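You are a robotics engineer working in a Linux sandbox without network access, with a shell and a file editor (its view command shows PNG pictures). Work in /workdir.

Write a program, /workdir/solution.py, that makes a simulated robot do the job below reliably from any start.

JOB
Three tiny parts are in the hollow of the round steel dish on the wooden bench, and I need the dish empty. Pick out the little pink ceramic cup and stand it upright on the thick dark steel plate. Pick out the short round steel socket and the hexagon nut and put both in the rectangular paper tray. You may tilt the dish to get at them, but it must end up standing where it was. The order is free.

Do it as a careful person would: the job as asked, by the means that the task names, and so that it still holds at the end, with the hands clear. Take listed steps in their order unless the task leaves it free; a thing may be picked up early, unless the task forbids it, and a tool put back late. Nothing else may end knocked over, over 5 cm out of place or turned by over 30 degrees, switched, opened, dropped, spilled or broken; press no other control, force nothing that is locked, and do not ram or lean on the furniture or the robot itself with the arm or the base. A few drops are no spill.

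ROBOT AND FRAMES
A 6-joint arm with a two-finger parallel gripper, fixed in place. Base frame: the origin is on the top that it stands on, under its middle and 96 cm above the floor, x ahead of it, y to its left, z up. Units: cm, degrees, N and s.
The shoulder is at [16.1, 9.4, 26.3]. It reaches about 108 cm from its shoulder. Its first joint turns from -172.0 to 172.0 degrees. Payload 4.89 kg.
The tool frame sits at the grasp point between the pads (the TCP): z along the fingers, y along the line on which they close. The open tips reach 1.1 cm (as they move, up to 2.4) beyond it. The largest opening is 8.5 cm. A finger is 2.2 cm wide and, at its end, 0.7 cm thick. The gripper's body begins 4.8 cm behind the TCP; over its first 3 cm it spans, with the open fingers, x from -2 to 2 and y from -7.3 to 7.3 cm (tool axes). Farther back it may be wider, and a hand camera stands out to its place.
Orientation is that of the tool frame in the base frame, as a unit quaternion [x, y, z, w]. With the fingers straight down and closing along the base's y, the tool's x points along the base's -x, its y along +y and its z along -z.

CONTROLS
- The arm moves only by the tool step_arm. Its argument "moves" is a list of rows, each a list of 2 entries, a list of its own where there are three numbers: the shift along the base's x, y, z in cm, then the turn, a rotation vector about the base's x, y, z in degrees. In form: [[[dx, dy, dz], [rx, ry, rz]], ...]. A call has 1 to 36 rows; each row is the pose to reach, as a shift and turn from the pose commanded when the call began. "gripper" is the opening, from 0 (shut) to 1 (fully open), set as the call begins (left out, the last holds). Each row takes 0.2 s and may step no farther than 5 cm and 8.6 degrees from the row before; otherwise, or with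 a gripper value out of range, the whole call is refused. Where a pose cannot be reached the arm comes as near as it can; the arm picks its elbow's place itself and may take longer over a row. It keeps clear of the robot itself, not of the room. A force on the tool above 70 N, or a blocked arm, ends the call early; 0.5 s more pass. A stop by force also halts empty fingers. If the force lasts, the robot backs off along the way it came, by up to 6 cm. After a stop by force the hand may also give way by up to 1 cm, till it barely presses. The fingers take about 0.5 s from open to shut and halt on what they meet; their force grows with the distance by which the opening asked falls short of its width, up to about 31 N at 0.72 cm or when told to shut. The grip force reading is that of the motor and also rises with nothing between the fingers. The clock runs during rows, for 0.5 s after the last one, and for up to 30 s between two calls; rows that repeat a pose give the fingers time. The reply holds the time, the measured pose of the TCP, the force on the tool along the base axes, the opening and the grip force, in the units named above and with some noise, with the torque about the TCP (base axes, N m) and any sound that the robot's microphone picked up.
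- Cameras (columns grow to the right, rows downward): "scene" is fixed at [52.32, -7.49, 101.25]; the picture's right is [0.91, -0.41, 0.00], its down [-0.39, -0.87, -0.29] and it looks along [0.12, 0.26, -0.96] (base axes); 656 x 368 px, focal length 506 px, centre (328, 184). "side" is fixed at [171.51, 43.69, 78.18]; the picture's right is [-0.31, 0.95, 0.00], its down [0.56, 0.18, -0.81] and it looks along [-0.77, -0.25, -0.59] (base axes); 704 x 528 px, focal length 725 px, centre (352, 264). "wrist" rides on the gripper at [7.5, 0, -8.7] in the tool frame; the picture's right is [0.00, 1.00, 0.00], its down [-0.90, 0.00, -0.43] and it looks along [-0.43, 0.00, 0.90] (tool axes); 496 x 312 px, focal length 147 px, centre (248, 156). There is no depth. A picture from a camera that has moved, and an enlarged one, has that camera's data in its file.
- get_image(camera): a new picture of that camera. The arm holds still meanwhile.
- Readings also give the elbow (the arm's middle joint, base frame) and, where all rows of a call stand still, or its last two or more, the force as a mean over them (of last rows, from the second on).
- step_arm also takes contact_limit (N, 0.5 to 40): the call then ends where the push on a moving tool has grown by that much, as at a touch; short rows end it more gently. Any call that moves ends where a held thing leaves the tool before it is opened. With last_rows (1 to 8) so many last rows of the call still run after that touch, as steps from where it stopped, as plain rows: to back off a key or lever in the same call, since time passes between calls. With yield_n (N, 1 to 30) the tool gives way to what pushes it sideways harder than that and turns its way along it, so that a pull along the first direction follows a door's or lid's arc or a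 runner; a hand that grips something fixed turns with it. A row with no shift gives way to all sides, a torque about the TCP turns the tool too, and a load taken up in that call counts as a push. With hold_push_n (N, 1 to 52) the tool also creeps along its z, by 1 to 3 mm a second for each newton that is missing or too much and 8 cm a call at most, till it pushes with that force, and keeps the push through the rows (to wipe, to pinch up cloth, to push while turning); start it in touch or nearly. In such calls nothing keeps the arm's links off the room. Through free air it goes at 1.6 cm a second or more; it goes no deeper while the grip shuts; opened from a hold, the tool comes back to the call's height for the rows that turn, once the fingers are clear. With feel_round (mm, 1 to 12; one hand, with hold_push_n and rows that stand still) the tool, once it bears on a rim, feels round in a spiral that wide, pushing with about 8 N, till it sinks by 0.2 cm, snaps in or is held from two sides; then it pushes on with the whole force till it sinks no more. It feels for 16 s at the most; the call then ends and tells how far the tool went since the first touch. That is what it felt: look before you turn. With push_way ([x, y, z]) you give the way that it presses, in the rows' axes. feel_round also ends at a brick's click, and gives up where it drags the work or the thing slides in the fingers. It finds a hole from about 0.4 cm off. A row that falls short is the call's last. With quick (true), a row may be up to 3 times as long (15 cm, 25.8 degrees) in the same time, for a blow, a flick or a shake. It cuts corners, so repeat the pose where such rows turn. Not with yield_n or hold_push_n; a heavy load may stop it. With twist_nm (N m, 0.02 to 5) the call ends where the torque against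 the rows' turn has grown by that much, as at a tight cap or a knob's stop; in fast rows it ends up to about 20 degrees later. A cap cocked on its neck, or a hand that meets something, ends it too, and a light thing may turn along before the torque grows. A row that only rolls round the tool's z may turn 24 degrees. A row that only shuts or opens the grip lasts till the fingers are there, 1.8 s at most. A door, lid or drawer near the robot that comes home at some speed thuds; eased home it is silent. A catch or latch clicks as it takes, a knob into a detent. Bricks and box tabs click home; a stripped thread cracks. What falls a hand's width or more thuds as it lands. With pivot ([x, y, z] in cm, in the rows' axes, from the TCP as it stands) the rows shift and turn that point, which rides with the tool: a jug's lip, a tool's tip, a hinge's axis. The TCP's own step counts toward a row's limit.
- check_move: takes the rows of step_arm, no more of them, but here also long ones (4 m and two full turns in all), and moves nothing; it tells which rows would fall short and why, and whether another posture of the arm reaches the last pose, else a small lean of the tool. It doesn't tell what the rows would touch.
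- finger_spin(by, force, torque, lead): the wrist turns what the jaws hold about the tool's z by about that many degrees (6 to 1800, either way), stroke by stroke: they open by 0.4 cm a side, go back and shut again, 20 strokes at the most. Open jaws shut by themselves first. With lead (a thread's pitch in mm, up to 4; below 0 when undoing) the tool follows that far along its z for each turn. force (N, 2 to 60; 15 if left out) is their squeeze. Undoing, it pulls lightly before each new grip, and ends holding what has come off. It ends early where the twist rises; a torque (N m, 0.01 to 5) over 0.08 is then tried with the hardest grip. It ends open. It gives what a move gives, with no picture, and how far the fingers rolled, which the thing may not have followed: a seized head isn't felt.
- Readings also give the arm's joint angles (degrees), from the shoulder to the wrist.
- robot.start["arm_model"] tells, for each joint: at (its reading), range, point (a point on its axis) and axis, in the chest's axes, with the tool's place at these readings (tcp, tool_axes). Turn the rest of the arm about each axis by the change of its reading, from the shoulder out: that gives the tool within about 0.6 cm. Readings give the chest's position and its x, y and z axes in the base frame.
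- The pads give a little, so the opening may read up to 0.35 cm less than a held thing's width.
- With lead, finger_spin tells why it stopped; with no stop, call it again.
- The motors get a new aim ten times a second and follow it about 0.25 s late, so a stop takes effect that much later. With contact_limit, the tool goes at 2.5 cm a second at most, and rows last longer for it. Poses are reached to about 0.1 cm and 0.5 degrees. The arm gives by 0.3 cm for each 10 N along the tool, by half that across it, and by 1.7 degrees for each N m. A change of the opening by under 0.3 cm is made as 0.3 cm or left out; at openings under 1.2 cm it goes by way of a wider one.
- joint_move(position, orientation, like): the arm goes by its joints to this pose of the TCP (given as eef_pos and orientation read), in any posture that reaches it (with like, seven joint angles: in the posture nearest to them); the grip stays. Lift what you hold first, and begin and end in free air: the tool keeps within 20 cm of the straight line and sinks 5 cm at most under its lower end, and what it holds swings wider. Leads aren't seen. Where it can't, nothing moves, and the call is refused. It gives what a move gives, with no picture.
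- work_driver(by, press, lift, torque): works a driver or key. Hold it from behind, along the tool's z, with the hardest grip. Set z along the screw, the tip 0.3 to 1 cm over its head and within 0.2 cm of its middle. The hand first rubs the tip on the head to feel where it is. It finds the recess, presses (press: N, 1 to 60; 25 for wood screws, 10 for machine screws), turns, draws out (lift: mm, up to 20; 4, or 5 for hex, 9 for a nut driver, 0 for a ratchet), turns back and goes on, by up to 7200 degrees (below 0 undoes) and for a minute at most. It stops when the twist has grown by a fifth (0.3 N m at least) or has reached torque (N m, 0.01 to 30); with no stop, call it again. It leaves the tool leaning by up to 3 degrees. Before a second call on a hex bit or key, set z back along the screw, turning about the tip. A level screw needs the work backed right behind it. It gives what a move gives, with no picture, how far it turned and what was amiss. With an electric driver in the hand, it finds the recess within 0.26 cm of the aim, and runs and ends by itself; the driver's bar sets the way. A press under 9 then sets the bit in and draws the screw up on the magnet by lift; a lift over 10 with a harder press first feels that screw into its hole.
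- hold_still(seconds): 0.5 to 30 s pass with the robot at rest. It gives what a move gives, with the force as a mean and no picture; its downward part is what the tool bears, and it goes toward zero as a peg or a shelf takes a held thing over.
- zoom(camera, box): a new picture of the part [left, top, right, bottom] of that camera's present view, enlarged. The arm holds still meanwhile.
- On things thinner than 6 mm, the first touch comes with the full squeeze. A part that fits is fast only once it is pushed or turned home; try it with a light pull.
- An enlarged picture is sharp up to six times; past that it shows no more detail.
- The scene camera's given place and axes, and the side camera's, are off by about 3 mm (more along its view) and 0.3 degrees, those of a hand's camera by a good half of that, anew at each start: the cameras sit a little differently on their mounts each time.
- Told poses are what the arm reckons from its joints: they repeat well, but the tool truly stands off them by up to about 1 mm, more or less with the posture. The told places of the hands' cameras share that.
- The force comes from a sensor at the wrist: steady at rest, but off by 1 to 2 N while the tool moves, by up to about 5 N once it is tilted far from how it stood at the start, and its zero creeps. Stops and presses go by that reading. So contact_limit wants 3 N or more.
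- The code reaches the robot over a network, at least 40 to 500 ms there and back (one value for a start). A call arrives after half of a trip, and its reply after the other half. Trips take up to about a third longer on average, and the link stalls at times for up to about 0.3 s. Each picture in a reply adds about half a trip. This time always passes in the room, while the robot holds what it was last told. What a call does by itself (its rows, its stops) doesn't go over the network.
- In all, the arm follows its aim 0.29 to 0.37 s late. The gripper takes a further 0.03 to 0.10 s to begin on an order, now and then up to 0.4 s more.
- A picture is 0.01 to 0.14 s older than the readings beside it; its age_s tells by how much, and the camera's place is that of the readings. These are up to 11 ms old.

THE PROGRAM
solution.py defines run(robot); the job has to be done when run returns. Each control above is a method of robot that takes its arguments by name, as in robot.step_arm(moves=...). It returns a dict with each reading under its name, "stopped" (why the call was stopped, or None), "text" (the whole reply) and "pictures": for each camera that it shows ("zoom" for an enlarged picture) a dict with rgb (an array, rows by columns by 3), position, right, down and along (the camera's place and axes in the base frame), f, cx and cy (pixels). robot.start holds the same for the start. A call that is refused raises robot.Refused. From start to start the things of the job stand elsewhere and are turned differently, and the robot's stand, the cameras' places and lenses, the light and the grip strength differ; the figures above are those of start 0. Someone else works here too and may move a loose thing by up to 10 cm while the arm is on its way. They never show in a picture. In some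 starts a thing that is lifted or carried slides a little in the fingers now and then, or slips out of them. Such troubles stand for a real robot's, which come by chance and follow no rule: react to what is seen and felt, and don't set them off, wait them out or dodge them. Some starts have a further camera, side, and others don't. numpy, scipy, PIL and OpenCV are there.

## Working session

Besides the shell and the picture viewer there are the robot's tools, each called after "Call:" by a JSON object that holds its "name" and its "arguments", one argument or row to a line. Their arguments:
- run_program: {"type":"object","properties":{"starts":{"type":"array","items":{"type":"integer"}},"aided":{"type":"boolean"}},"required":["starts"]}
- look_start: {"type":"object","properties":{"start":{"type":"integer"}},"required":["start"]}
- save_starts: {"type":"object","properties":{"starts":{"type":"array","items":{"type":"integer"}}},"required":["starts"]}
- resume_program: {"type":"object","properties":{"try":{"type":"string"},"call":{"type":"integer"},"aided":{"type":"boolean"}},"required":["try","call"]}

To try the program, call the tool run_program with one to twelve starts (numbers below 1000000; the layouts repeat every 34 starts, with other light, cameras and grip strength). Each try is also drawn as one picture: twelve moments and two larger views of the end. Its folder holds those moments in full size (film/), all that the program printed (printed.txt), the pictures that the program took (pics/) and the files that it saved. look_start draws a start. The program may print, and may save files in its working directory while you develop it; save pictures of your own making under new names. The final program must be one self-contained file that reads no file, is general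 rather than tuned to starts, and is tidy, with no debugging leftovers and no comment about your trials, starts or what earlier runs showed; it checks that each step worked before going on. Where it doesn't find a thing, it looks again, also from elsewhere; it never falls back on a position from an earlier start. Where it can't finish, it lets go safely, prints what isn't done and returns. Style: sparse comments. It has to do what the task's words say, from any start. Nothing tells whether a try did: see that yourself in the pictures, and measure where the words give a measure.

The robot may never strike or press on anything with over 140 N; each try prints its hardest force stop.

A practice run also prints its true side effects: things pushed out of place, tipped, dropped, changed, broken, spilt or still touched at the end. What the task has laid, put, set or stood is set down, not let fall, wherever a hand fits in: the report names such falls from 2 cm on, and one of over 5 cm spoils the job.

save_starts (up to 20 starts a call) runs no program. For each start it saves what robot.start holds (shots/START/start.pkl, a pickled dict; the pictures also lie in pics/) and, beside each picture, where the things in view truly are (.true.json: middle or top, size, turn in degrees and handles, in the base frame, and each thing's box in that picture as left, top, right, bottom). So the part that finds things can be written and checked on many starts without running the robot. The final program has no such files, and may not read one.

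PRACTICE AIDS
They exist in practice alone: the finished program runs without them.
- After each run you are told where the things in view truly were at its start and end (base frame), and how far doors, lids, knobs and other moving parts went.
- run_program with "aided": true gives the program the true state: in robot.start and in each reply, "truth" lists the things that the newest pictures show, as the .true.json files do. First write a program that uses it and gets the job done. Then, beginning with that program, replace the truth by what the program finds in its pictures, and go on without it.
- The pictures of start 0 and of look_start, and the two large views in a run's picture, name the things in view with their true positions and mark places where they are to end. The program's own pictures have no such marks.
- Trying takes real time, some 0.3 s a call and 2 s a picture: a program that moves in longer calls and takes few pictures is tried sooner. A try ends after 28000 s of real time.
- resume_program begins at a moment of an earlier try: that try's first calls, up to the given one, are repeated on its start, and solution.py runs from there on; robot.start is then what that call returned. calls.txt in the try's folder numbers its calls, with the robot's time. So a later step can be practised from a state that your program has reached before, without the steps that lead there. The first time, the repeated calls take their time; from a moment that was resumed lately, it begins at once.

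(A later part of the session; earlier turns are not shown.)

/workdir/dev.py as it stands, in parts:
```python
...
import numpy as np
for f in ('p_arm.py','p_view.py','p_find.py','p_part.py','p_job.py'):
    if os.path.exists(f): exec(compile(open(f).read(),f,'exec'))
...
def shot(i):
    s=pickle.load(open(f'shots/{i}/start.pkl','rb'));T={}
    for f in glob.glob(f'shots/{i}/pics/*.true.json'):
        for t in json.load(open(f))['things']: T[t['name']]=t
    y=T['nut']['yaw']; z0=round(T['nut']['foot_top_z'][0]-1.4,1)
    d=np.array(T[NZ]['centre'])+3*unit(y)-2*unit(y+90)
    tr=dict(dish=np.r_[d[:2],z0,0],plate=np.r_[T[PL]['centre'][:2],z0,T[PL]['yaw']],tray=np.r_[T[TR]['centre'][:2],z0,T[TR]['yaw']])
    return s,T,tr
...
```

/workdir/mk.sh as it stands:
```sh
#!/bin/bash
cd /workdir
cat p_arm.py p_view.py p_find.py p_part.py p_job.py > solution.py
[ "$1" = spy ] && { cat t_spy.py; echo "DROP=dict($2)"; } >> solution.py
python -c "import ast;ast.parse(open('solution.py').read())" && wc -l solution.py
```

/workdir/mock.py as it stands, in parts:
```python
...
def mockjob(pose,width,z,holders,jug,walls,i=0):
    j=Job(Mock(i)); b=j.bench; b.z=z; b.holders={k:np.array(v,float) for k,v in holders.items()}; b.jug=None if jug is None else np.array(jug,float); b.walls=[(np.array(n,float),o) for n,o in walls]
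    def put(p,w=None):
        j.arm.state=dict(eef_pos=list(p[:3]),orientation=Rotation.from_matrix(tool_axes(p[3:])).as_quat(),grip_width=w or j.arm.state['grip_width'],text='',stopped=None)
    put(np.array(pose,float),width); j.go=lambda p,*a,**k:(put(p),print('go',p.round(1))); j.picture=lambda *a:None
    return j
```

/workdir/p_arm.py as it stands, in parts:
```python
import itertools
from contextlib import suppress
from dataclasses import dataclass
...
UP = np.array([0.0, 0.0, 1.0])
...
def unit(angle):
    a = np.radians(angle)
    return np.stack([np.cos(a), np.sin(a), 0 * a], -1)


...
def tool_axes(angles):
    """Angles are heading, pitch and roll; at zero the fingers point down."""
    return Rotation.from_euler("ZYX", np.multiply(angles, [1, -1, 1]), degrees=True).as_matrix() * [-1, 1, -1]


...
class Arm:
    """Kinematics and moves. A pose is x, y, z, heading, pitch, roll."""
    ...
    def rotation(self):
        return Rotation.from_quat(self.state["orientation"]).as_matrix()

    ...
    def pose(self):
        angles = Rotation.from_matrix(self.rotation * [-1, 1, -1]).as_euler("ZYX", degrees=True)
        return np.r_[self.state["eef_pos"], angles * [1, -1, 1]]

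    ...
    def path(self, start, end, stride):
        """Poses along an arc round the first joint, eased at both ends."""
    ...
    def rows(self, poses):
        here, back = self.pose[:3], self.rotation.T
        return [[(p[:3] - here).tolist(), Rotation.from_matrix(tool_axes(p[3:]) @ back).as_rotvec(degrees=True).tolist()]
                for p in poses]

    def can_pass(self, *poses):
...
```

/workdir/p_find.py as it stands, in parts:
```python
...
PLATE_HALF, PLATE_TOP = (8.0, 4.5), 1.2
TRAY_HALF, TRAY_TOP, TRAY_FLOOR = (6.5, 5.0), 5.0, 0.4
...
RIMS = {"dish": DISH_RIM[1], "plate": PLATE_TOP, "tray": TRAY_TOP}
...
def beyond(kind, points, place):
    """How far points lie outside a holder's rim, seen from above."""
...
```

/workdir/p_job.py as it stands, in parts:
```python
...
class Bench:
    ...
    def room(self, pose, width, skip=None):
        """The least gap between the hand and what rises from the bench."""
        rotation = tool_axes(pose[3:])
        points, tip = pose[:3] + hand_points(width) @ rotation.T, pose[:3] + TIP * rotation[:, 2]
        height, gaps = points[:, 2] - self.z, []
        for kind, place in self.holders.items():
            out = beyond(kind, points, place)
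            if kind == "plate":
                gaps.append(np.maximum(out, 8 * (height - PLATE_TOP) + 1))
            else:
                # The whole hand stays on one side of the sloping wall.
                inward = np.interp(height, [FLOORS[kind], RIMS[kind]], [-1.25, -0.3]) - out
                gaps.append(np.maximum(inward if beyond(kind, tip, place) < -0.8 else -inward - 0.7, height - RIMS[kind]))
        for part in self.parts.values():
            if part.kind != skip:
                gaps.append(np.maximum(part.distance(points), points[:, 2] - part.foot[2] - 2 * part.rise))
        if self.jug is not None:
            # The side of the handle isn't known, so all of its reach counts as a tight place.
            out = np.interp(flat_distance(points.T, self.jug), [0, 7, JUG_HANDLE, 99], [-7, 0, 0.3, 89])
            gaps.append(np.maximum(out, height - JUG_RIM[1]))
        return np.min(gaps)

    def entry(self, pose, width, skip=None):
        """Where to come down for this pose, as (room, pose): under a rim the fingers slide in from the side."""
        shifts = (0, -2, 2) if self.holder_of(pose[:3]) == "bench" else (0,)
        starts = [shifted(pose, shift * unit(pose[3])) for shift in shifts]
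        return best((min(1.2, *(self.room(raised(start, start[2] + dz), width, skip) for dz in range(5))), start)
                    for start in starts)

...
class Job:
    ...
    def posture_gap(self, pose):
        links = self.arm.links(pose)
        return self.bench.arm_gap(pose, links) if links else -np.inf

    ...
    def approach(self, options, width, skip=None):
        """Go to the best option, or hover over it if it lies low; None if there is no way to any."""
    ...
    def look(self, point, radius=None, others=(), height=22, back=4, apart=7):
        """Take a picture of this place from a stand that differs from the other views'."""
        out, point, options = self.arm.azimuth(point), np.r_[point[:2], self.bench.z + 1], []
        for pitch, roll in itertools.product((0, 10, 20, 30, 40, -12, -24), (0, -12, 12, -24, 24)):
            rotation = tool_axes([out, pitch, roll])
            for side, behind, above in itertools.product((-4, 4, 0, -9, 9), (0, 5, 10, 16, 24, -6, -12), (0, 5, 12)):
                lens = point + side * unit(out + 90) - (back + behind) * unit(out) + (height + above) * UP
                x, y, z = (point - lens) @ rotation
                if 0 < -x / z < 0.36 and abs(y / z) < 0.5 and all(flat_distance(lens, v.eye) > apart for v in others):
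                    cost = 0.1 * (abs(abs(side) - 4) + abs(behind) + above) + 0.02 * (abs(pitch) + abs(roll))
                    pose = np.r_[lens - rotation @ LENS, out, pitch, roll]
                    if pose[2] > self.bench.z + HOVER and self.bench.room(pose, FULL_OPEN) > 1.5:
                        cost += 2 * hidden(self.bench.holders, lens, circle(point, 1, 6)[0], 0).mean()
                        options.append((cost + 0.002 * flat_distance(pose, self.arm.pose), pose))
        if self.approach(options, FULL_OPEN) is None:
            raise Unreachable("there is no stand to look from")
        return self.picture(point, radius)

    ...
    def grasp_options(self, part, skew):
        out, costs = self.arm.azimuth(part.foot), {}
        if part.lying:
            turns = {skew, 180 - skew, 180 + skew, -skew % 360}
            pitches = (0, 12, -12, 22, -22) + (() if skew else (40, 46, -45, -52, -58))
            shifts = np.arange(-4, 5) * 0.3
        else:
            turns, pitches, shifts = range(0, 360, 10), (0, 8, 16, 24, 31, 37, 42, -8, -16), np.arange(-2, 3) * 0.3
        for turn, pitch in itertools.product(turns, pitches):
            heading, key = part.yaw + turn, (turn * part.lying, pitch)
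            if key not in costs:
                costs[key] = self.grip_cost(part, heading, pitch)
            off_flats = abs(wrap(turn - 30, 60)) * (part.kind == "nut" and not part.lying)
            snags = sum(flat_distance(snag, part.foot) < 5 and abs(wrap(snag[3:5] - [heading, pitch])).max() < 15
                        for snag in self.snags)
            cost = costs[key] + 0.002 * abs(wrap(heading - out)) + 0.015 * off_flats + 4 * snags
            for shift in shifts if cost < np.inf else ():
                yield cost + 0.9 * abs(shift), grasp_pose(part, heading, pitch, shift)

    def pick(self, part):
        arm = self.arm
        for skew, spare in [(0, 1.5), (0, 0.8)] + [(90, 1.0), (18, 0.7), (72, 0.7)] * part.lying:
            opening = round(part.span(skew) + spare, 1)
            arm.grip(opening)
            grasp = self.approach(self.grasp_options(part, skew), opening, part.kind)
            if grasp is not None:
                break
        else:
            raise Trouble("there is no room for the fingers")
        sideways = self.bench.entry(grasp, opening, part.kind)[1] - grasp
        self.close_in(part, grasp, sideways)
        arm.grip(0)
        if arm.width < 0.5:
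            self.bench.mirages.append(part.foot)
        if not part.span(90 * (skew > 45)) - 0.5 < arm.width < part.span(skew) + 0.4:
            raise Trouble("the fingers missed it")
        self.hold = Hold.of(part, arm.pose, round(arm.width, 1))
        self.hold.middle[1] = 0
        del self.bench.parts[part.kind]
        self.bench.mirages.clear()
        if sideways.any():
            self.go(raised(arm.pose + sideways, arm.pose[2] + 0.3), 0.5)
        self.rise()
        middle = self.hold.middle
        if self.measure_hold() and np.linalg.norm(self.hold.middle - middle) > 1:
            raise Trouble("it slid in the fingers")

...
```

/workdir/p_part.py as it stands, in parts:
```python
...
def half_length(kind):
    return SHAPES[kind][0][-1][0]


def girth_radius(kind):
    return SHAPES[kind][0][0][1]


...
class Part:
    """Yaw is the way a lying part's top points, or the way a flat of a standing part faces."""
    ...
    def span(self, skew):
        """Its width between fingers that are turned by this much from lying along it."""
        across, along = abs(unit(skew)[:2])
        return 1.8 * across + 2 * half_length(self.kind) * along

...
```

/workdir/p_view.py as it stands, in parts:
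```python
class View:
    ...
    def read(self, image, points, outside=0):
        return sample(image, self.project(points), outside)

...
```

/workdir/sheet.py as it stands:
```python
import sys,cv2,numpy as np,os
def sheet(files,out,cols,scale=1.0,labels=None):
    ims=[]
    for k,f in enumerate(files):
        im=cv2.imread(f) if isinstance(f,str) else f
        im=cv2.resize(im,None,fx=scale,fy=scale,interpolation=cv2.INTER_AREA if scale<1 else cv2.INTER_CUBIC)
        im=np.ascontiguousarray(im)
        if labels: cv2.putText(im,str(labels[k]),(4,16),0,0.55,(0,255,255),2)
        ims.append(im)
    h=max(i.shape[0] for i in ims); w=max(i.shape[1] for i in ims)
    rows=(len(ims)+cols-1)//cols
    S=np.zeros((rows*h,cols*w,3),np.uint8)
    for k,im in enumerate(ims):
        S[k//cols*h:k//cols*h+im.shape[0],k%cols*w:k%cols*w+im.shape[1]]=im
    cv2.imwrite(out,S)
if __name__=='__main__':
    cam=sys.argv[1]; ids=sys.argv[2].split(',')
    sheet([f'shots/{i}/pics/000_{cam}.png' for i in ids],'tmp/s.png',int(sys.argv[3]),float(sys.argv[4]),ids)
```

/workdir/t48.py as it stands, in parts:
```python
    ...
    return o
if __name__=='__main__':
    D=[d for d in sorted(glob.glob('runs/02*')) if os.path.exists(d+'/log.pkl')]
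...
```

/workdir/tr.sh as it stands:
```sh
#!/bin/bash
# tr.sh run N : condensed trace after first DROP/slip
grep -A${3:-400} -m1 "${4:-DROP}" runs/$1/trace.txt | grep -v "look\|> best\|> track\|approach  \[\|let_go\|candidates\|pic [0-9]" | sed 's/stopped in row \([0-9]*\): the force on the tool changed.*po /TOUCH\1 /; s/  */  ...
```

```bash
cd /workdir && python - <<'E'
def rep(f,a,b):
    s=open(f).read(); assert s.count(a)==1,(f,a); open(f,'w').write(s.replace(a,b))
rep('p_arm.py','''        here, back = self.pose[:3], self.rotation.T
        return [[(p[:3] - here).tolist(), Rotation.from_matrix(tool_axes(p[3:]) @ back).as_rotvec(degrees=True).tolist()]
                for p in poses]
''','''        poses = np.array(poses)
        turns = Rotation.from_matrix(tool_axes(poses[:, 3:]) @ self.rotation.T).as_rotvec(degrees=True)
        return np.stack([poses[:, :3] - self.pose[:3], turns], 1).tolist()
''')
rep('p_job.py','''                gaps.append(np.maximum(inward if beyond(kind, tip, place) < -0.8 else -inward - 0.7, height - RIMS[kind]))
''','''                inside = beyond(kind, tip, place) < -0.8
                gaps.append(np.maximum(inward if inside else -inward - 0.7, height - RIMS[kind]))
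''')
rep('p_arm.py','import itertools\n','"""Empty the steel dish: the cup upright onto the plate, the socket and the nut into the paper tray."""\nimport itertools\n')
E
python - <<'E'
import os; os.chdir('/workdir')
exec(open('dev.py').read())
s,T,tr=shot(0)
class R: start=s
a=Arm(R); P=a.path(a.pose,a.pose+[10,5,3,20,10,5],3.5); print(np.round(a.rows(P),2).tolist()); print(type(a.rows(P)[0][0][0]), a.rows(P[:1]))
here, back = a.pose[:3], a.rotation.T
print(np.abs(np.array([[(p[:3] - here).tolist(), Rotation.from_matrix(tool_axes(p[3:]) @ back).as_rotvec(degrees=True).tolist()] for p in P])-a.rows(P)).max())
E
./mk.sh spy "socket=1,nut=1"
```

```text
[[[1.65, 0.56, 0.49], [0.86, -1.6, 3.25]], [[3.82, 1.45, 1.13], [2.13, -3.64, 7.59]], [[6.3, 2.68, 1.87], [3.78, -5.87, 12.62]], [[8.43, 3.94, 2.51], [5.38, -7.71, 17.03]], [[10.0, 5.0, 3.0], [6.68, -9.02, 20.37]]]
<class 'float'> [[[1.6476202387910348, 0.558547709503527, 0.4858732180445813], [0.8552996607744272, -1.5962318074420099, 3.250330300137439]]]
0.0
1294 solution.py
```

Call:
{"name": "run_program", "arguments": {
  "starts": [317,318,360,374,376,378,380,382,384,386,388,390],
  "aided": true
}}

```text
start 317: the program ran to its end; ended at 438 s after 265 calls; force stops 0; side effects: nut was let fall 5 cm into its place; picture: runs/025_start317/film.png
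truly, at the start (base frame, cm): ceramic nozzle middle [85.7, 22.0, -4.2], turned 0.0 degrees; thick steel plate middle [102.6, 22.9, -7.4], turned 94.0 degrees; socket middle [91.7, 20.0, -5.2], turned 0.0 degrees; paper tray middle [57.3, 5.5, -5.5], turned 166.0 degrees; nut middle [86.7, 17.0, -6.2], turned 0.0 degrees
truly, at the end (base frame, cm): ceramic nozzle middle [99.9, 22.7, -4.4], turned 33.0 degrees; thick steel plate middle [102.6, 22.9, -7.4], turned 94.0 degrees; socket middle [60.2, 11.9, -6.8], turned -102.0 degrees; paper tray middle [59.9, 10.1, -5.5], turned 168.0 degrees; nut middle [59.5, 8.2, -7.2], turned 79.0 degrees; steel parts dish middle [88.8, 19.9, -5.9], turned 1.0 degrees
The socket: it slipped from the fingers.
The socket: it is not seen where it was.
DROP socket 11 20
MOVED paper tray [57.3, 5.5, -5.5] -> [59.9, 10.1, -5.5] tilt 0 in put/approach tcp [66.57, 7.46, 2.53]
SLIDE socket put/approach [-0.6  -0.11  2.66] [ 0.09 -1.35  9.76] at [67.9, 6.6, -7.2] tilt 90 w 0.0
The socket: it slipped from the fingers.
The nut: it slipped from the fingers.
DROP nut 12 18
SLIDE nut put/approach [-0.13 -0.03  2.16] [0.83 1.94 9.76] at [62.2, 8.4, -7.2] tilt 180 w 0.0
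The nut: it slipped from the fingers.
Done.

start 318: the program ran to its end; ended at 296 s after 182 calls; force stops 0; side effects: spare nut was dropped, not set down; nut was let fall 5 cm into its place; picture: runs/025_start318/film.png
truly, at the start (base frame, cm): ceramic nozzle middle [42.9, -11.8, 3.8], turned -45.0 degrees; thick steel plate middle [60.1, -20.2, 0.6], turned -144.0 degrees; socket middle [45.7, -17.5, 2.8], turned -45.0 degrees; paper tray middle [29.2, -25.1, 2.5], turned 20.0 degrees; nut middle [40.1, -16.1, 1.8], turned -45.0 degrees; steel parts dish middle [43.6, -15.4, 2.1], turned -45.0 degrees
truly, at the end (base frame, cm): ceramic nozzle middle [61.4, -22.2, 3.6], turned 12.0 degrees; thick steel plate middle [60.1, -20.2, 0.6], turned -144.0 degrees; socket middle [28.6, -23.4, 1.8], turned -130.0 degrees; paper tray middle [29.3, -25.1, 2.5], turned 20.0 degrees; nut middle [29.8, -26.9, 1.2], turned 110.0 degrees; steel parts dish middle [43.6, -15.4, 2.1], turned -45.0 degrees; right fitting bench drawer middle [33.4, -12.9, -13.9], slid to 0.0 (shut 0.0, open 38.5); measuring jug middle [65.3, -43.2, 7.3], turned 135.0 degrees
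truly, parts that move: right fitting bench drawer slides from 0 (shut) to 385 (open) mm: 0 at the start, 0 to 0 on the way, 0 at the end; bench grinder wheels turns from 0 (shut) to 180 (open) degrees: 0 at the start, 0 to 0 on the way, 0 at the end
DROP socket 8 12
SLIDE socket put/approach [-0.12  0.04  1.71] [-1.11  3.53  8.75] at [32.0, -23.0, 1.8] tilt 0 w 0.0
The socket: it slipped from the fingers.
DROP nut 9 17
SLIDE nut put/approach [-0.14  0.03  2.24] [-2.11 -0.11  9.39] at [33.4, -26.6, 1.2] tilt 90 w 0.0
The nut: it slipped from the fingers.
Done.

start 360: the program ran to its end; ended at 611 s after 315 calls; force stops 0; side effects: none; picture: runs/025_start360/film.png
truly, at the start (base frame, cm): ceramic nozzle middle [76.7, 22.0, -4.2], turned 0.0 degrees; thick steel plate middle [93.8, 20.0, -7.4], turned -90.0 degrees; socket middle [82.7, 20.0, -5.2], turned 0.0 degrees; paper tray middle [46.7, 28.8, -5.5], turned 108.0 degrees; nut middle [77.7, 17.0, -6.2], turned 0.0 degrees
truly, at the end (base frame, cm): ceramic nozzle middle [91.2, 20.1, -4.4], turned 45.0 degrees; thick steel plate middle [93.8, 20.0, -7.4], turned -90.0 degrees; socket middle [49.0, 29.6, -6.8], turned -162.0 degrees; paper tray middle [46.7, 28.8, -5.5], turned 108.0 degrees; nut middle [45.0, 28.0, -6.8], turned -72.0 degrees; steel parts dish middle [79.7, 20.0, -5.9], turned 0.0 degrees
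MOVED socket [82.7, 20.0, -5.2] -> [76.9, 21.4, -5.2] tilt 0 in pick/approach tcp [82.69, 19.89, 2.67]
The socket: it is not seen where it was.
DROP socket 12 18
SLIDE socket put/approach [0.03 0.06 1.41] [-11.57   1.12   8.44] at [77.5, 23.9, -5.7] tilt 90 w 0.0
The socket: it slipped from the fingers.
DROP nut 15 21
SLIDE nut put/approach [-0.    0.06  2.07] [-6.44 -5.79  9.91] at [66.2, 24.3, -7.2] tilt 90 w 0.0
The nut: it slipped from the fingers.
Done.

start 374: the program ran to its end; ended at 354 s after 209 calls; force stops 0; side effects: socket was dropped, not set down; socket was let fall 7 cm into its place; picture: runs/025_start374/film.png
truly, at the start (base frame, cm): ceramic nozzle middle [80.0, 22.0, -4.2], turned 0.0 degrees; thick steel plate middle [99.6, 21.0, -7.4], turned -114.0 degrees; socket middle [86.0, 20.0, -5.2], turned 0.0 degrees; paper tray middle [54.4, 13.0, -5.5], turned -35.0 degrees; nut middle [81.0, 17.0, -6.2], turned 0.0 degrees; steel parts dish middle [83.0, 20.0, -5.9], turned 0.0 degrees
truly, at the end (base frame, cm): ceramic nozzle middle [97.2, 22.1, -4.4], turned 44.0 degrees; thick steel plate middle [99.6, 21.0, -7.4], turned -114.0 degrees; socket middle [55.3, 14.4, -6.2], turned 115.0 degrees; paper tray middle [54.4, 13.0, -5.5], turned -35.0 degrees; nut middle [53.4, 11.6, -7.2], turned 56.0 degrees; steel parts dish middle [83.0, 20.0, -5.9], turned 0.0 degrees; right fitting bench drawer middle [82.8, 14.6, -21.9], slid to 0.0 (shut 0.0, open 38.5)
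truly, parts that move: right fitting bench drawer slides from 0 (shut) to 385 (open) mm: 0 at the start, 0 to 0 on the way, 0 at the end
MOVED socket [86.0, 20.0, -5.2] -> [80.9, 21.5, -5.2] tilt 0 in pick/approach tcp [85.86, 19.93, 2.59]
The socket: it is not seen where it was.
DROP socket 15 18
SLIDE socket put/approach [-0.09  0.    1.39] [-1.61 -1.48  8.86] at [57.5, 14.7, -6.2] tilt 0 w 0.0
The socket: it slipped from the fingers.
DROP nut 5 16
SLIDE nut put/approach [-0.06 -0.07  2.1 ] [-4.9  -4.71 10.18] at [72.7, 15.5, -7.6] tilt 0 w 0.0
The nut: it slipped from the fingers.
Done.

start 376: the program ran to its end; ended at 345 s after 197 calls; force stops 0; side effects: none; picture: runs/025_start376/film.png
truly, at the start (base frame, cm): ceramic nozzle middle [85.1, 17.0, -4.2], turned 0.0 degrees; thick steel plate middle [105.4, 12.6, -7.4], turned -93.0 degrees; socket middle [91.1, 15.0, -5.2], turned 0.0 degrees; paper tray middle [54.6, 18.4, -5.5], turned -139.0 degrees; nut middle [86.1, 12.0, -6.2], turned 0.0 degrees
truly, at the end (base frame, cm): ceramic nozzle middle [102.9, 12.8, -4.4], turned 27.0 degrees; thick steel plate middle [105.4, 12.6, -7.4], turned -93.0 degrees; socket middle [53.5, 19.5, -6.2], turned -47.0 degrees; paper tray middle [54.6, 18.4, -5.5], turned -139.0 degrees; nut middle [55.9, 16.9, -7.2], turned 72.0 degrees; steel parts dish middle [88.1, 15.0, -5.9], turned 0.0 degrees
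DROP socket 7 21
SLIDE socket put/approach [-0.16 -0.1   1.38] [-7.03  1.2   9.2 ] at [79.1, 18.0, -6.6] tilt 0 w 0.0
The socket: it slipped from the fingers.
DROP nut 1 17
SLIDE nut put/approach [ 0.08 -0.12  2.09] [ 0.14 -4.94  8.83] at [84.4, 12.4, -6.2] tilt 0 w 0.0
The nut: it slipped from the fingers.
Done.

start 378: the program ran to its end; ended at 426 s after 209 calls; force stops 0; side effects: socket was dropped, not set down; socket was let fall 6 cm into its place; picture: runs/025_start378/film.png
truly, at the start (base frame, cm): ceramic nozzle middle [72.0, 0.3, -4.2], turned 0.0 degrees; thick steel plate middle [109.6, 11.5, -7.4], turned 40.0 degrees; socket middle [78.0, -1.7, -5.2], turned 0.0 degrees; paper tray middle [49.0, -14.0, -5.5], turned 157.0 degrees; nut middle [73.0, -4.7, -6.2], turned 0.0 degrees
truly, at the end (base frame, cm): ceramic nozzle middle [105.7, 11.4, -4.4], turned 37.0 degrees; thick steel plate middle [109.6, 11.5, -7.4], turned 40.0 degrees; socket middle [49.7, -12.4, -6.2], turned 67.0 degrees; paper tray middle [49.0, -14.0, -5.5], turned 157.0 degrees; nut middle [48.2, -15.7, -7.2], turned 67.0 degrees; steel parts dish middle [75.0, -1.7, -5.9], turned 0.0 degrees
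MOVED socket [78.0, -1.7, -5.2] -> [71.2, -1.4, -5.2] tilt 0 in pick/approach tcp [77.97, -1.68, 2.59]
The socket: it is not seen where it was.
DROP socket 14 16
SLIDE socket put/approach [ 0.06 -0.01  1.44] [-1.65 -0.87  8.64] at [50.6, -12.2, -6.2] tilt 0 w 0.0
The socket: it slipped from the fingers.
DROP nut 6 16
SLIDE nut put/approach [0.13 0.01 2.09] [-4.68 -4.15 10.22] at [63.6, -10.6, -7.6] tilt 0 w 0.0
The nut: it slipped from the fingers.
Done.

start 380: the program ran to its end; ended at 461 s after 259 calls; force stops 0; side effects: none; picture: runs/025_start380/film.png
truly, at the start (base frame, cm): ceramic nozzle middle [91.0, 12.0, -4.2], turned 0.0 degrees; thick steel plate middle [109.4, 7.7, -7.4], turned -92.0 degrees; socket middle [97.0, 10.0, -5.2], turned 0.0 degrees; paper tray middle [55.0, 0.9, -5.5], turned -98.0 degrees; nut middle [92.0, 7.0, -6.2], turned 0.0 degrees
truly, at the end (base frame, cm): ceramic nozzle middle [107.2, 7.9, -4.4], turned 35.0 degrees; thick steel plate middle [109.4, 7.7, -7.4], turned -92.0 degrees; socket middle [56.7, 0.7, -6.8], turned -97.0 degrees; paper tray middle [55.0, 0.9, -5.5], turned -98.0 degrees; nut middle [52.8, -1.3, -7.2], turned -128.0 degrees; right fitting bench drawer middle [82.8, 4.6, -21.9], slid to 0.0 (shut 0.0, open 38.5); steel parts dish middle [94.0, 10.0, -5.9], turned 0.0 degrees
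truly, parts that move: right fitting bench drawer slides from 0 (shut) to 385 (open) mm: 0 at the start, 0 to 0 on the way, 0 at the end
DROP socket 6 24
SLIDE socket put/approach [-0.09 -0.02  1.33] [-5.07  1.04  9.7 ] at [86.0, 6.9, -7.2] tilt 90 w 0.0
The socket: it slipped from the fingers.
The socket: it is not seen where it was.
DROP nut 3 22
SLIDE nut put/approach [-0.02  0.02  2.15] [ 1.73  0.94 10.05] at [80.9, 3.6, -7.6] tilt 0 w 0.0
The nut: it slipped from the fingers.
Done.

start 382: the program ran to its end; ended at 330 s after 197 calls; force stops 0; side effects: spare nut was dropped, not set down; nut was let fall 8 cm into its place; picture: runs/025_start382/film.png
truly, at the start (base frame, cm): ceramic nozzle middle [72.0, 17.0, -4.2], turned 0.0 degrees; thick steel plate middle [100.5, 27.0, -7.4], turned 141.0 degrees; socket middle [78.0, 15.0, -5.2], turned 0.0 degrees; paper tray middle [51.0, 7.3, -5.5], turned -98.0 degrees; nut middle [73.0, 12.0, -6.2], turned 0.0 degrees; steel parts dish middle [75.0, 15.0, -5.9], turned 0.0 degrees
truly, at the end (base frame, cm): ceramic nozzle middle [96.6, 26.8, -4.4], turned 47.0 degrees; thick steel plate middle [100.5, 27.0, -7.4], turned 141.0 degrees; socket middle [52.7, 7.0, -6.2], turned -38.0 degrees; paper tray middle [51.0, 7.3, -5.5], turned -98.0 degrees; nut middle [49.2, 7.6, -7.2], turned -67.0 degrees; steel parts dish middle [75.0, 15.0, -5.9], turned 0.0 degrees; right fitting bench drawer middle [82.8, 14.6, -21.9], slid to 0.0 (shut 0.0, open 38.5)
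truly, parts that move: right fitting bench drawer slides from 0 (shut) to 385 (open) mm: 0 at the start, 0 to 0 on the way, 0 at the end
DROP socket 7 17
SLIDE socket put/approach [-0.07 -0.03  1.39] [-6.53  1.94  9.21] at [65.6, 11.5, -6.6] tilt 0 w 0.0
The socket: it slipped from the fingers.
DROP nut 12 14
SLIDE nut put/approach [ 0.02 -0.04  2.07] [-1.22  0.31  9.82] at [50.3, 7.7, -7.2] tilt 0 w 0.0
The nut: it slipped from the fingers.
Done.

start 384: the program ran to its end; ended at 369 s after 210 calls; force stops 0; side effects: none; picture: runs/025_start384/film.png
truly, at the start (base frame, cm): ceramic nozzle middle [41.4, -10.3, 3.8], turned -45.0 degrees; thick steel plate middle [56.8, -25.3, 0.6], turned -124.0 degrees; socket middle [44.2, -16.0, 2.8], turned -45.0 degrees; paper tray middle [37.2, 7.7, 2.5], turned -100.0 degrees; nut middle [38.6, -14.6, 1.8], turned -45.0 degrees; steel parts dish middle [42.1, -13.9, 2.1], turned -45.0 degrees; measuring jug middle [63.8, -41.8, 7.3], turned 135.0 degrees
truly, at the end (base frame, cm): ceramic nozzle middle [58.9, -26.5, 3.6], turned 7.0 degrees; thick steel plate middle [56.8, -25.3, 0.6], turned -124.0 degrees; socket middle [35.3, 8.0, 1.2], turned -100.0 degrees; paper tray middle [37.2, 7.7, 2.5], turned -100.0 degrees; nut middle [38.8, 7.3, 0.8], turned 141.0 degrees; steel parts dish middle [41.7, -13.4, 2.1], turned -44.0 degrees
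DROP socket 5 16
SLIDE socket put/approach [0.02 0.   1.29] [-1.51 -7.76  8.35] at [40.6, -9.4, 2.2] tilt 90 w 0.0
The socket: it slipped from the fingers.
DROP nut 4 13
SLIDE nut put/approach [0.11 0.11 2.14] [ 1.18 -8.58  8.75] at [39.4, -9.8, 1.8] tilt 180 w 0.0
The nut: it slipped from the fingers.
MOVED nut [39.4, -9.8, 1.8] -> [38.4, -9.6, 1.9] tilt 177 in pick/grip tcp [39.85, -10.31, 4.17]
The nut: the fingers missed it.
MOVED nut [38.4, -9.6, 1.9] -> [37.6, -10.0, 1.8] tilt 178 in let_go/grip tcp [39.87, -10.32, 4.18]
Done.

start 386: the program ran to its end; ended at 333 s after 192 calls; force stops 0; side effects: socket was dropped, not set down; socket was let fall 7 cm into its place; picture: runs/025_start386/film.png
truly, at the start (base frame, cm): ceramic nozzle middle [42.9, -11.8, 3.8], turned -45.0 degrees; thick steel plate middle [60.2, -20.1, 0.6], turned -144.0 degrees; socket middle [45.8, -17.4, 2.8], turned -45.0 degrees; paper tray middle [29.3, -25.0, 2.5], turned 20.0 degrees; nut middle [40.1, -16.0, 1.8], turned -45.0 degrees; steel parts dish middle [43.6, -15.3, 2.1], turned -45.0 degrees
truly, at the end (base frame, cm): ceramic nozzle middle [61.5, -22.2, 3.6], turned 13.0 degrees; thick steel plate middle [60.2, -20.1, 0.6], turned -144.0 degrees; socket middle [29.9, -26.7, 1.8], turned -152.0 degrees; paper tray middle [29.3, -25.0, 2.5], turned 20.0 degrees; nut middle [28.7, -23.3, 0.8], turned -69.0 degrees; steel parts dish middle [43.6, -15.3, 2.1], turned -45.0 degrees; measuring jug middle [65.3, -43.2, 7.3], turned 135.0 degrees
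DROP socket 8 12
SLIDE socket put/approach [-0.2   0.03  1.22] [-1.2   3.87  8.62] at [32.4, -22.8, 1.8] tilt 0 w 0.0
The socket: it slipped from the fingers.
DROP nut 8 16
SLIDE nut put/approach [-0.16 -0.05  2.09] [ 0.34 -0.57  9.68] at [30.6, -22.1, 0.8] tilt 0 w 0.0
The nut: it slipped from the fingers.
The nut: it is not seen where it was.
Done.

start 388: the program ran to its end; ended at 523 s after 350 calls; force stops 0; side effects: socket was dropped, not set down; socket was let fall 8 cm into its place; picture: runs/025_start388/film.png
truly, at the start (base frame, cm): ceramic nozzle middle [22.0, -26.4, 3.8], turned -90.0 degrees; thick steel plate middle [31.2, -50.4, 0.6], turned 67.0 degrees; socket middle [20.0, -32.4, 2.8], turned -90.0 degrees; paper tray middle [31.8, 1.1, 2.5], turned -180.0 degrees; nut middle [17.0, -27.4, 1.8], turned -90.0 degrees; steel parts dish middle [20.0, -29.4, 2.1], turned -90.0 degrees; measuring jug middle [15.6, -64.3, 7.3], turned 90.0 degrees
truly, at the end (base frame, cm): ceramic nozzle middle [33.7, -51.3, 3.6], turned -31.0 degrees; thick steel plate middle [31.2, -50.4, 0.6], turned 67.0 degrees; socket middle [31.3, -4.6, 0.8], turned 62.0 degrees; paper tray middle [31.8, 1.1, 2.5], turned -180.0 degrees; nut middle [31.7, 2.9, 0.8], turned -90.0 degrees; steel parts dish middle [20.0, -29.4, 2.1], turned -90.0 degrees; right fitting bench drawer middle [14.6, -32.8, -13.9], slid to 0.0 (shut 0.0, open 38.5)
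truly, parts that move: right fitting bench drawer slides from 0 (shut) to 385 (open) mm: 0 at the start, 0 to 0 on the way, 0 at the end
DROP socket 16 23
SLIDE socket put/approach [-0.05 -0.02  1.79] [ 1.83 -2.38 10.08] at [31.3, -4.6, 0.8] tilt 90 w 0.0
The socket: it slipped from the fingers.
The socket: there is no room for the fingers.
The socket: there is no room for the fingers.
DROP nut 7 21
SLIDE nut put/approach [-0.08 -0.09  2.13] [-3.68 -5.49 10.38] at [26.3, -20.0, 0.4] tilt 0 w 0.0
The nut: it slipped from the fingers.
The socket: there is no room for the fingers.
The socket: there is no room for the fingers.
The socket: there is no room for the fingers.
The socket: there is no room for the fingers.
The socket: there is no room for the fingers.
Not in place: socket.

start 390: the program ran to its end; ended at 359 s after 195 calls; force stops 0; side effects: none; picture: runs/025_start390/film.png
truly, at the start (base frame, cm): ceramic nozzle middle [81.2, 22.0, -4.2], turned 0.0 degrees; thick steel plate middle [102.8, 21.5, -7.4], turned -88.0 degrees; socket middle [87.2, 20.0, -5.2], turned 0.0 degrees; paper tray middle [53.2, 13.4, -5.5], turned 21.0 degrees; nut middle [82.2, 17.0, -6.2], turned 0.0 degrees
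truly, at the end (base frame, cm): ceramic nozzle middle [100.3, 21.4, -4.4], turned 32.0 degrees; thick steel plate middle [102.8, 21.5, -7.4], turned -88.0 degrees; socket middle [53.8, 11.5, -6.2], turned 69.0 degrees; paper tray middle [53.2, 13.4, -5.5], turned 21.0 degrees; nut middle [52.5, 15.0, -7.2], turned -69.0 degrees; steel parts dish middle [84.2, 20.0, -5.9], turned 0.0 degrees
DROP socket 2 19
SLIDE socket put/approach [-0.06 -0.04  1.45] [-5.2   1.35  7.84] at [84.2, 19.8, -5.2] tilt 0 w 0.0
The socket: it slipped from the fingers.
DROP nut 8 17
SLIDE nut put/approach [0.13 0.01 2.17] [ 0.15 -6.12 10.17] at [66.8, 16.6, -7.6] tilt 0 w 0.0
The nut: it slipped from the fingers.
Done.
```

```bash
cd /workdir && cat mock.py; ./tr.sh 025_start388 14 300 "DROP socket" | cut -c1-200; grep -n "scan \[" runs/025_start388/trace.txt | head -3; grep -n "find_bench\|find_jug" runs/025_start388/trace.txt | tail -2 | cut -c1-400; grep -l mock t*.py
```

```text
exec(open('dev.py').read())
class Refused(Exception): pass
class Mock:
    Refused=Refused
    def __init__(s,i=0): s.start=shot(i)[0]
    def check_move(s,moves): return dict(text='ok')
def mockjob(pose,width,z,holders,jug,walls,i=0):
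    j=Job(Mock(i)); b=j.bench; b.z=z; b.holders={k:np.array(v,float) for k,v in holders.items()}; b.jug=None if jug is None else np.array(jug,float); b.walls=[(np.array(n,float),o) for n,o in walls]
    def put(p,w=None):
        j.arm.state=dict(eef_pos=list(p[:3]),orientation=Rotation.from_matrix(tool_axes(p[3:])).as_quat(),grip_width=w or j.arm.state['grip_width'],text='',stopped=None)
    put(np.array(pose,float),width); j.go=lambda p,*a,**k:(put(p),print('go',p.round(1))); j.picture=lambda *a:None
    return j
DROP socket 16 23
SLIDE socket put/approach [-0.05 -0.02 1.79] [ 1.83 -2.38 10.08] at [31.3, -4.6, 0.8] tilt 90 w 0.0
68 139.2 put/approach [34.83, -2.6, 10.5] [-8. -8. -0.] [-0.1, -0.5, 0.1] 0.0 dropped [ 1.83 -2.38 10.08] 90
 > inspect ['tray'] {} 5.1s
 > new_spots [[32.48, -4.95, 0.05], [30.18, -4.5, 0.05], [24.63, 0.85, 0.05], [31.43, -13.3, 0.05], [23.79, 4.15, 0.05], [25.87, -14.56, 0.05]] 0.2s
 > scan ['socket'] {'socket': 'socket(0.37 [31.29 -4.51 0.05] y153 L)'} 7.0s
95 175.2 pick/grip [39.9, -6.33, 13.01] [-11. -12. -0.] [-0.9, 0.3, -0.1] 3.28 
 > approach ['socket'] None 0.0s
96 176.6 pick/grip [39.9, -6.33, 13.01] [-11. -12. -0.] [-0.8, 0.2, -0.2] 2.56 
 > approach ['socket'] None 0.0s
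97 178.1 pick/grip [39.9, -6.33, 13.01] [-11. -12. -0.] [-0.7, 0.2, -0.1] 3.68 
 > approach ['socket'] None 0.1s
98 179.6 pick/grip [39.9, -6.33, 13.01] [-11. -12. -0.] [-0.5, 0.2, 0.0] 3.16 
 > approach ['socket'] None 0.1s
152:   > scan ['socket'] {'socket': 'socket(0.37 [31.29 -4.51  0.05] y153 L)'} 7.0s
186:   > scan ['socket'] {'socket': 'socket(0.35 [31.27 -4.52  0.05] y153 L)'} 6.6s
273:   > scan ['nut'] {'nut': 'nut(0.57 [ 26.36 -19.87   0.05] y42 U)'} 17.2s
32:   > find_bench  [[[[1.0, 0.0, 0.0], 37.18], [[-0.0, 1.0, 0.0], 9.45], [[-1.0, -0.0, 0.0], 23.43], [[0.0, -1.0, 0.0], 107.1]], [[[-1.0, -0.0, 0.0], 23.43]]] 0.5s
33:   > find_jug  [0.43, [16.45, -66.41, 0.05]] 0.8s
t35.py
t41.py
t43.py
```

```bash
cd /workdir && cat > t49.py <<'E'
import sys
exec(open('mock.py').read())
from multiprocessing import Pool
def case(a):
    kind,lying,where,side,gap,rel=a
    H=dict(dish=[62,-10,0,0],tray=[55,18,0,0],plate=[70,-32,0,0])
    j=mockjob([50,0,20,0,0,0],8.5,0,H,None,[]); j.go=lambda *a,**k:None
    n=unit(side); p=Part(kind,np.zeros(3),side+90+rel,lying)
    ext=(girth_radius(kind)*abs(np.cos(np.radians(rel)))+half_length(kind)*abs(np.sin(np.radians(rel)))) if lying else .88
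    c=np.array(H[where.split('_')[0]][:3],float)
    if where=='tray': p.foot=c+n*((TRAY_HALF[1] if side%180 else TRAY_HALF[0])-.75+ext+gap)
    if where=='dish': p.foot=c+n*(6.6+ext+gap)
    if where=='dish_in':
        r=6.25-ext-gap
        if lying: r=min(np.sqrt(6.35**2-(s*half_length(kind)*np.cos(np.radians(rel))-.88*np.sin(np.radians(rel)))**2)-abs(s*half_length(kind)*np.sin(np.radians(rel))+.88*np.cos(np.radians(rel))) for s in (-1,1))-gap
        p.foot=c+n*r+1.4*UP
    if where=='plate': p.foot=c+n*((PLATE_HALF[1] if side%180 else PLATE_HALF[0])+ext+gap)
    j.bench.parts[kind]=p
    for k,(skew,spare) in enumerate([(0, 1.5), (0, 0.8)] + [(90, 1.0), (18, 0.7), (72, 0.7)] * lying):
        op=round(p.span(skew)+spare,1); j.arm.state['grip_width']=op
        if j.approach(j.grasp_options(p,skew),op,kind) is not None: return str(k)
    return '.'
if __name__=='__main__':
  with Pool(2) as P:
    for kind,lying in (('socket',1),('nut',1),('cup',1),('socket',0),('nut',0),('cup',0)):
        for where in ('tray','dish','dish_in','plate'):
            rels=range(0,91,15) if lying else [0]
            print(kind,lying,where.ljust(8),' | '.join(' '.join(''.join(P.map(case,[(kind,bool(lying),where,side,gap,r) for r in rels])) for gap in (0,.5,1)) for side in (0,180,270)),flush=True)
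E
time OMP_NUM_THREADS=1 python t49.py
```

```text
socket 1 tray     2243000 2220000 2220000 | 2243000 2220000 2220000 | 2243000 2220000 2220000
socket 1 dish     2220000 2220000 2200000 | 2220000 2220000 2200000 | 2220000 2220000 2200000
socket 1 dish_in  2221000 2210000 2100000 | 2221000 2210000 2100000 | 2221000 2210000 2100000
socket 1 plate    2200000 2200000 2000000 | 2200000 2200000 2000000 | 2200000 2200000 2000000
nut 1 tray     224.330 2223300 2222000 | 224.330 2223300 2222000 | 224.330 2223300 2222000
nut 1 dish     2223300 2222000 2220000 | 2223300 2222000 2220000 | 2223300 2222000 2220000
nut 1 dish_in  2223310 2222000 2210000 | 2223310 2222000 2210000 | 2223310 2222000 2210000
nut 1 plate    2220000 2200000 2000000 | 2220000 2200000 2000000 | 2220000 2200000 2000000
cup 1 tray     2220000 2210000 2200000 | 2220000 2210000 2200000 | 2220000 2220000 2200000
cup 1 dish     2210000 2200000 2200000 | 2210000 2200000 2200000 | 2210000 2200000 2200000
cup 1 dish_in  2210000 2200000 2000000 | 2210000 2200000 2000000 | 2210000 2200000 2000000
cup 1 plate    2200000 2000000 2000000 | 2200000 2000000 2000000 | 2200000 2000000 2000000
socket 0 tray     0 0 0 | 0 0 0 | 0 0 0
socket 0 dish     0 0 0 | 0 0 0 | 0 0 0
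socket 0 dish_in  0 0 0 | 0 0 0 | 0 0 0
socket 0 plate    0 0 0 | 0 0 0 | 0 0 0
nut 0 tray     . 0 0 | . 0 0 | . 0 0
nut 0 dish     0 0 0 | 0 0 0 | 0 0 0
nut 0 dish_in  0 0 0 | 0 0 0 | 0 0 0
nut 0 plate    0 0 0 | 0 0 0 | 0 0 0
cup 0 tray     . 0 0 | . 0 0 | . 0 0
cup 0 dish     0 0 0 | 0 0 0 | 0 0 0
cup 0 dish_in  0 0 0 | 0 0 0 | 0 0 0
cup 0 plate    0 0 0 | 0 0 0 | 0 0 0
real	1m53.492s
user	2m56.448s
sys	0m1.914s
```

```bash
cd /workdir && cat > t50.py <<'E'
exec(open('mock.py').read())
H=dict(dish=[20,-29.4,.05,0],tray=[31.8,1.1,.05,0],plate=[31.2,-50.4,.05,67])
j=mockjob([39.9,-6.33,13.01,-11,-12,0],3.3,.05,H,[16.45,-66.41,.05],[([-1,0,0],23.43)],14)
p=Part('socket',np.array([31.29,-4.51,.05]),153,True); j.bench.parts['socket']=p
for skew,spare in [(0, 1.5), (0, 0.8),(90, 1.0), (18, 0.7), (72, 0.7),(54,.7),(36,.7)]:
    op=round(p.span(skew)+spare,1); O=list(j.grasp_options(p,skew))
    R=[(round(j.bench.room(q,op,'socket'),2),round(j.posture_gap(q),1),round(j.bench.entry(q,op,'socket')[0],2),q.round(1).tolist()) for c,q in O]
    print(skew,[r for r in sorted(R,reverse=True)[:4]]); print('    reachable',[r for r in sorted(R,reverse=True) if r[1]>.8][:2])
E
python t50.py | sed 's/np.float64//g'
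```

```text
0 [((-1.58), (14.6), (-1.06), [33.0, -5.4, 2.9, 333.0, -22.0, 0.0]), ((-1.58), -inf, (-1.06), [33.0, -5.4, 2.9, 153.0, 22.0, 0.0]), ((-1.65), (15.3), (-1.04), [32.7, -5.2, 2.9, 333.0, -12.0, 0.0]), ((-1.65), -inf, (-1.04), [32.7, -5.2, 2.9, 153.0, 12.0, 0.0])]
    reachable [((-1.58), (14.6), (-1.06), [33.0, -5.4, 2.9, 333.0, -22.0, 0.0]), ((-1.65), (15.3), (-1.04), [32.7, -5.2, 2.9, 333.0, -12.0, 0.0])]
0 [((-1.27), (14.6), (-0.75), [33.0, -5.4, 2.9, 333.0, -22.0, 0.0]), ((-1.27), -inf, (-0.75), [33.0, -5.4, 2.9, 153.0, 22.0, 0.0]), ((-1.34), (15.3), (-0.72), [32.7, -5.2, 2.9, 333.0, -12.0, 0.0]), ((-1.34), -inf, (-0.72), [32.7, -5.2, 2.9, 153.0, 12.0, 0.0])]
    reachable [((-1.27), (14.6), (-0.75), [33.0, -5.4, 2.9, 333.0, -22.0, 0.0]), ((-1.34), (15.3), (-0.72), [32.7, -5.2, 2.9, 333.0, -12.0, 0.0])]
90 [((-0.12), -inf, (0.85), [30.6, -5.9, 2.9, 423.0, 12.0, 0.0]), ((-0.12), -inf, (0.85), [30.6, -5.9, 2.9, 243.0, -12.0, 0.0]), ((-0.13), -inf, (0.89), [30.4, -6.2, 2.9, 423.0, 22.0, 0.0]), ((-0.13), -inf, (0.89), [30.4, -6.2, 2.9, 243.0, -22.0, 0.0])]
    reachable [((-2.03), (13.8), (-0.98), [31.6, -3.9, 2.9, 423.0, -22.0, 0.0]), ((-2.03), (13.8), (-0.98), [31.6, -3.9, 2.9, 243.0, 22.0, 0.0])]
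18 [((-0.82), (15.5), (-0.02), [32.6, -5.8, 2.9, 315.0, -22.0, 0.0]), ((-0.82), -inf, (-0.02), [32.6, -5.8, 2.9, 495.0, 22.0, 0.0]), ((-0.95), (15.6), (-0.01), [32.4, -5.6, 2.9, 315.0, -12.0, 0.0]), ((-0.95), -inf, (-0.01), [32.4, -5.6, 2.9, 495.0, 12.0, 0.0])]
    reachable [((-0.82), (15.5), (-0.02), [32.6, -5.8, 2.9, 315.0, -22.0, 0.0]), ((-0.95), (15.6), (-0.01), [32.4, -5.6, 2.9, 315.0, -12.0, 0.0])]
72 [((0.62), -inf, 1.2, [31.0, -6.4, 2.9, 441.0, 22.0, 0.0]), ((0.62), -inf, 1.2, [31.0, -6.4, 2.9, 261.0, -22.0, 0.0]), ((0.33), -inf, 1.2, [31.0, -6.1, 2.9, 441.0, 22.0, 0.0]), ((0.33), -inf, 1.2, [31.0, -6.1, 2.9, 261.0, -22.0, 0.0])]
    reachable [((-1.56), (13.8), (-0.79), [30.9, -4.9, 2.9, 405.0, -22.0, 0.0]), ((-1.56), (13.8), (-0.79), [30.9, -4.9, 2.9, 225.0, 22.0, 0.0])]
54 [((0.62), (16.8), 1.2, [31.6, -6.4, 2.9, 459.0, 22.0, 0.0]), ((0.62), (16.8), 1.2, [31.6, -6.4, 2.9, 279.0, -22.0, 0.0]), ((0.32), (16.7), 1.2, [31.5, -6.1, 2.9, 459.0, 22.0, 0.0]), ((0.32), (16.7), 1.2, [31.5, -6.1, 2.9, 279.0, -22.0, 0.0])]
    reachable [((0.62), (16.8), 1.2, [31.6, -6.4, 2.9, 459.0, 22.0, 0.0]), ((0.62), (16.8), 1.2, [31.6, -6.4, 2.9, 279.0, -22.0, 0.0])]
36 [((-0.12), (16.0), (0.85), [32.0, -5.9, 2.9, 477.0, 12.0, 0.0]), ((-0.12), (16.0), (0.85), [32.0, -5.9, 2.9, 297.0, -12.0, 0.0]), ((-0.13), (16.3), (0.89), [32.1, -6.2, 2.9, 297.0, -22.0, 0.0]), ((-0.13), -inf, (0.89), [32.1, -6.2, 2.9, 477.0, 22.0, 0.0])]
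    reachable [((-0.12), (16.0), (0.85), [32.0, -5.9, 2.9, 477.0, 12.0, 0.0]), ((-0.12), (16.0), (0.85), [32.0, -5.9, 2.9, 297.0, -12.0, 0.0])]
```

```bash
cd /workdir && python - <<'E'
def rep(f,a,b):
    s=open(f).read(); assert s.count(a)==1,(f,a); open(f,'w').write(s.replace(a,b))
rep('p_job.py','[(90, 1.0), (18, 0.7), (72, 0.7)] * part.lying','[(90, 1.0), (18, 0.7), (72, 0.7), (36, 0.7), (54, 0.7)] * part.lying')
rep('p_job.py','np.arange(-2, 3) * 0.3','np.arange(-3, 4) * 0.3')
rep('t49.py','(72, 0.7)]','(72, 0.7),(36,.7),(54,.7)]')
rep('t49.py',"(('socket',1),('nut',1),('cup',1),('socket',0),('nut',0),('cup',0))","(('nut',1),('nut',0),('cup',0))")
rep('t49.py',"('tray','dish','dish_in','plate')","('tray',)")
E
OMP_NUM_THREADS=1 python t49.py; ./mk.sh spy; awk 'length>120{print FILENAME":"FNR": "length}' p_arm.py p_view.py p_find.py p_part.py p_job.py
```

```text
nut 1 tray     2245330 2223300 2222000 | 2245330 2223300 2222000 | 2245330 2223300 2222000
nut 0 tray     0 0 0 | 0 0 0 | 0 0 0
cup 0 tray     0 0 0 | 0 0 0 | 0 0 0
1294 solution.py
```

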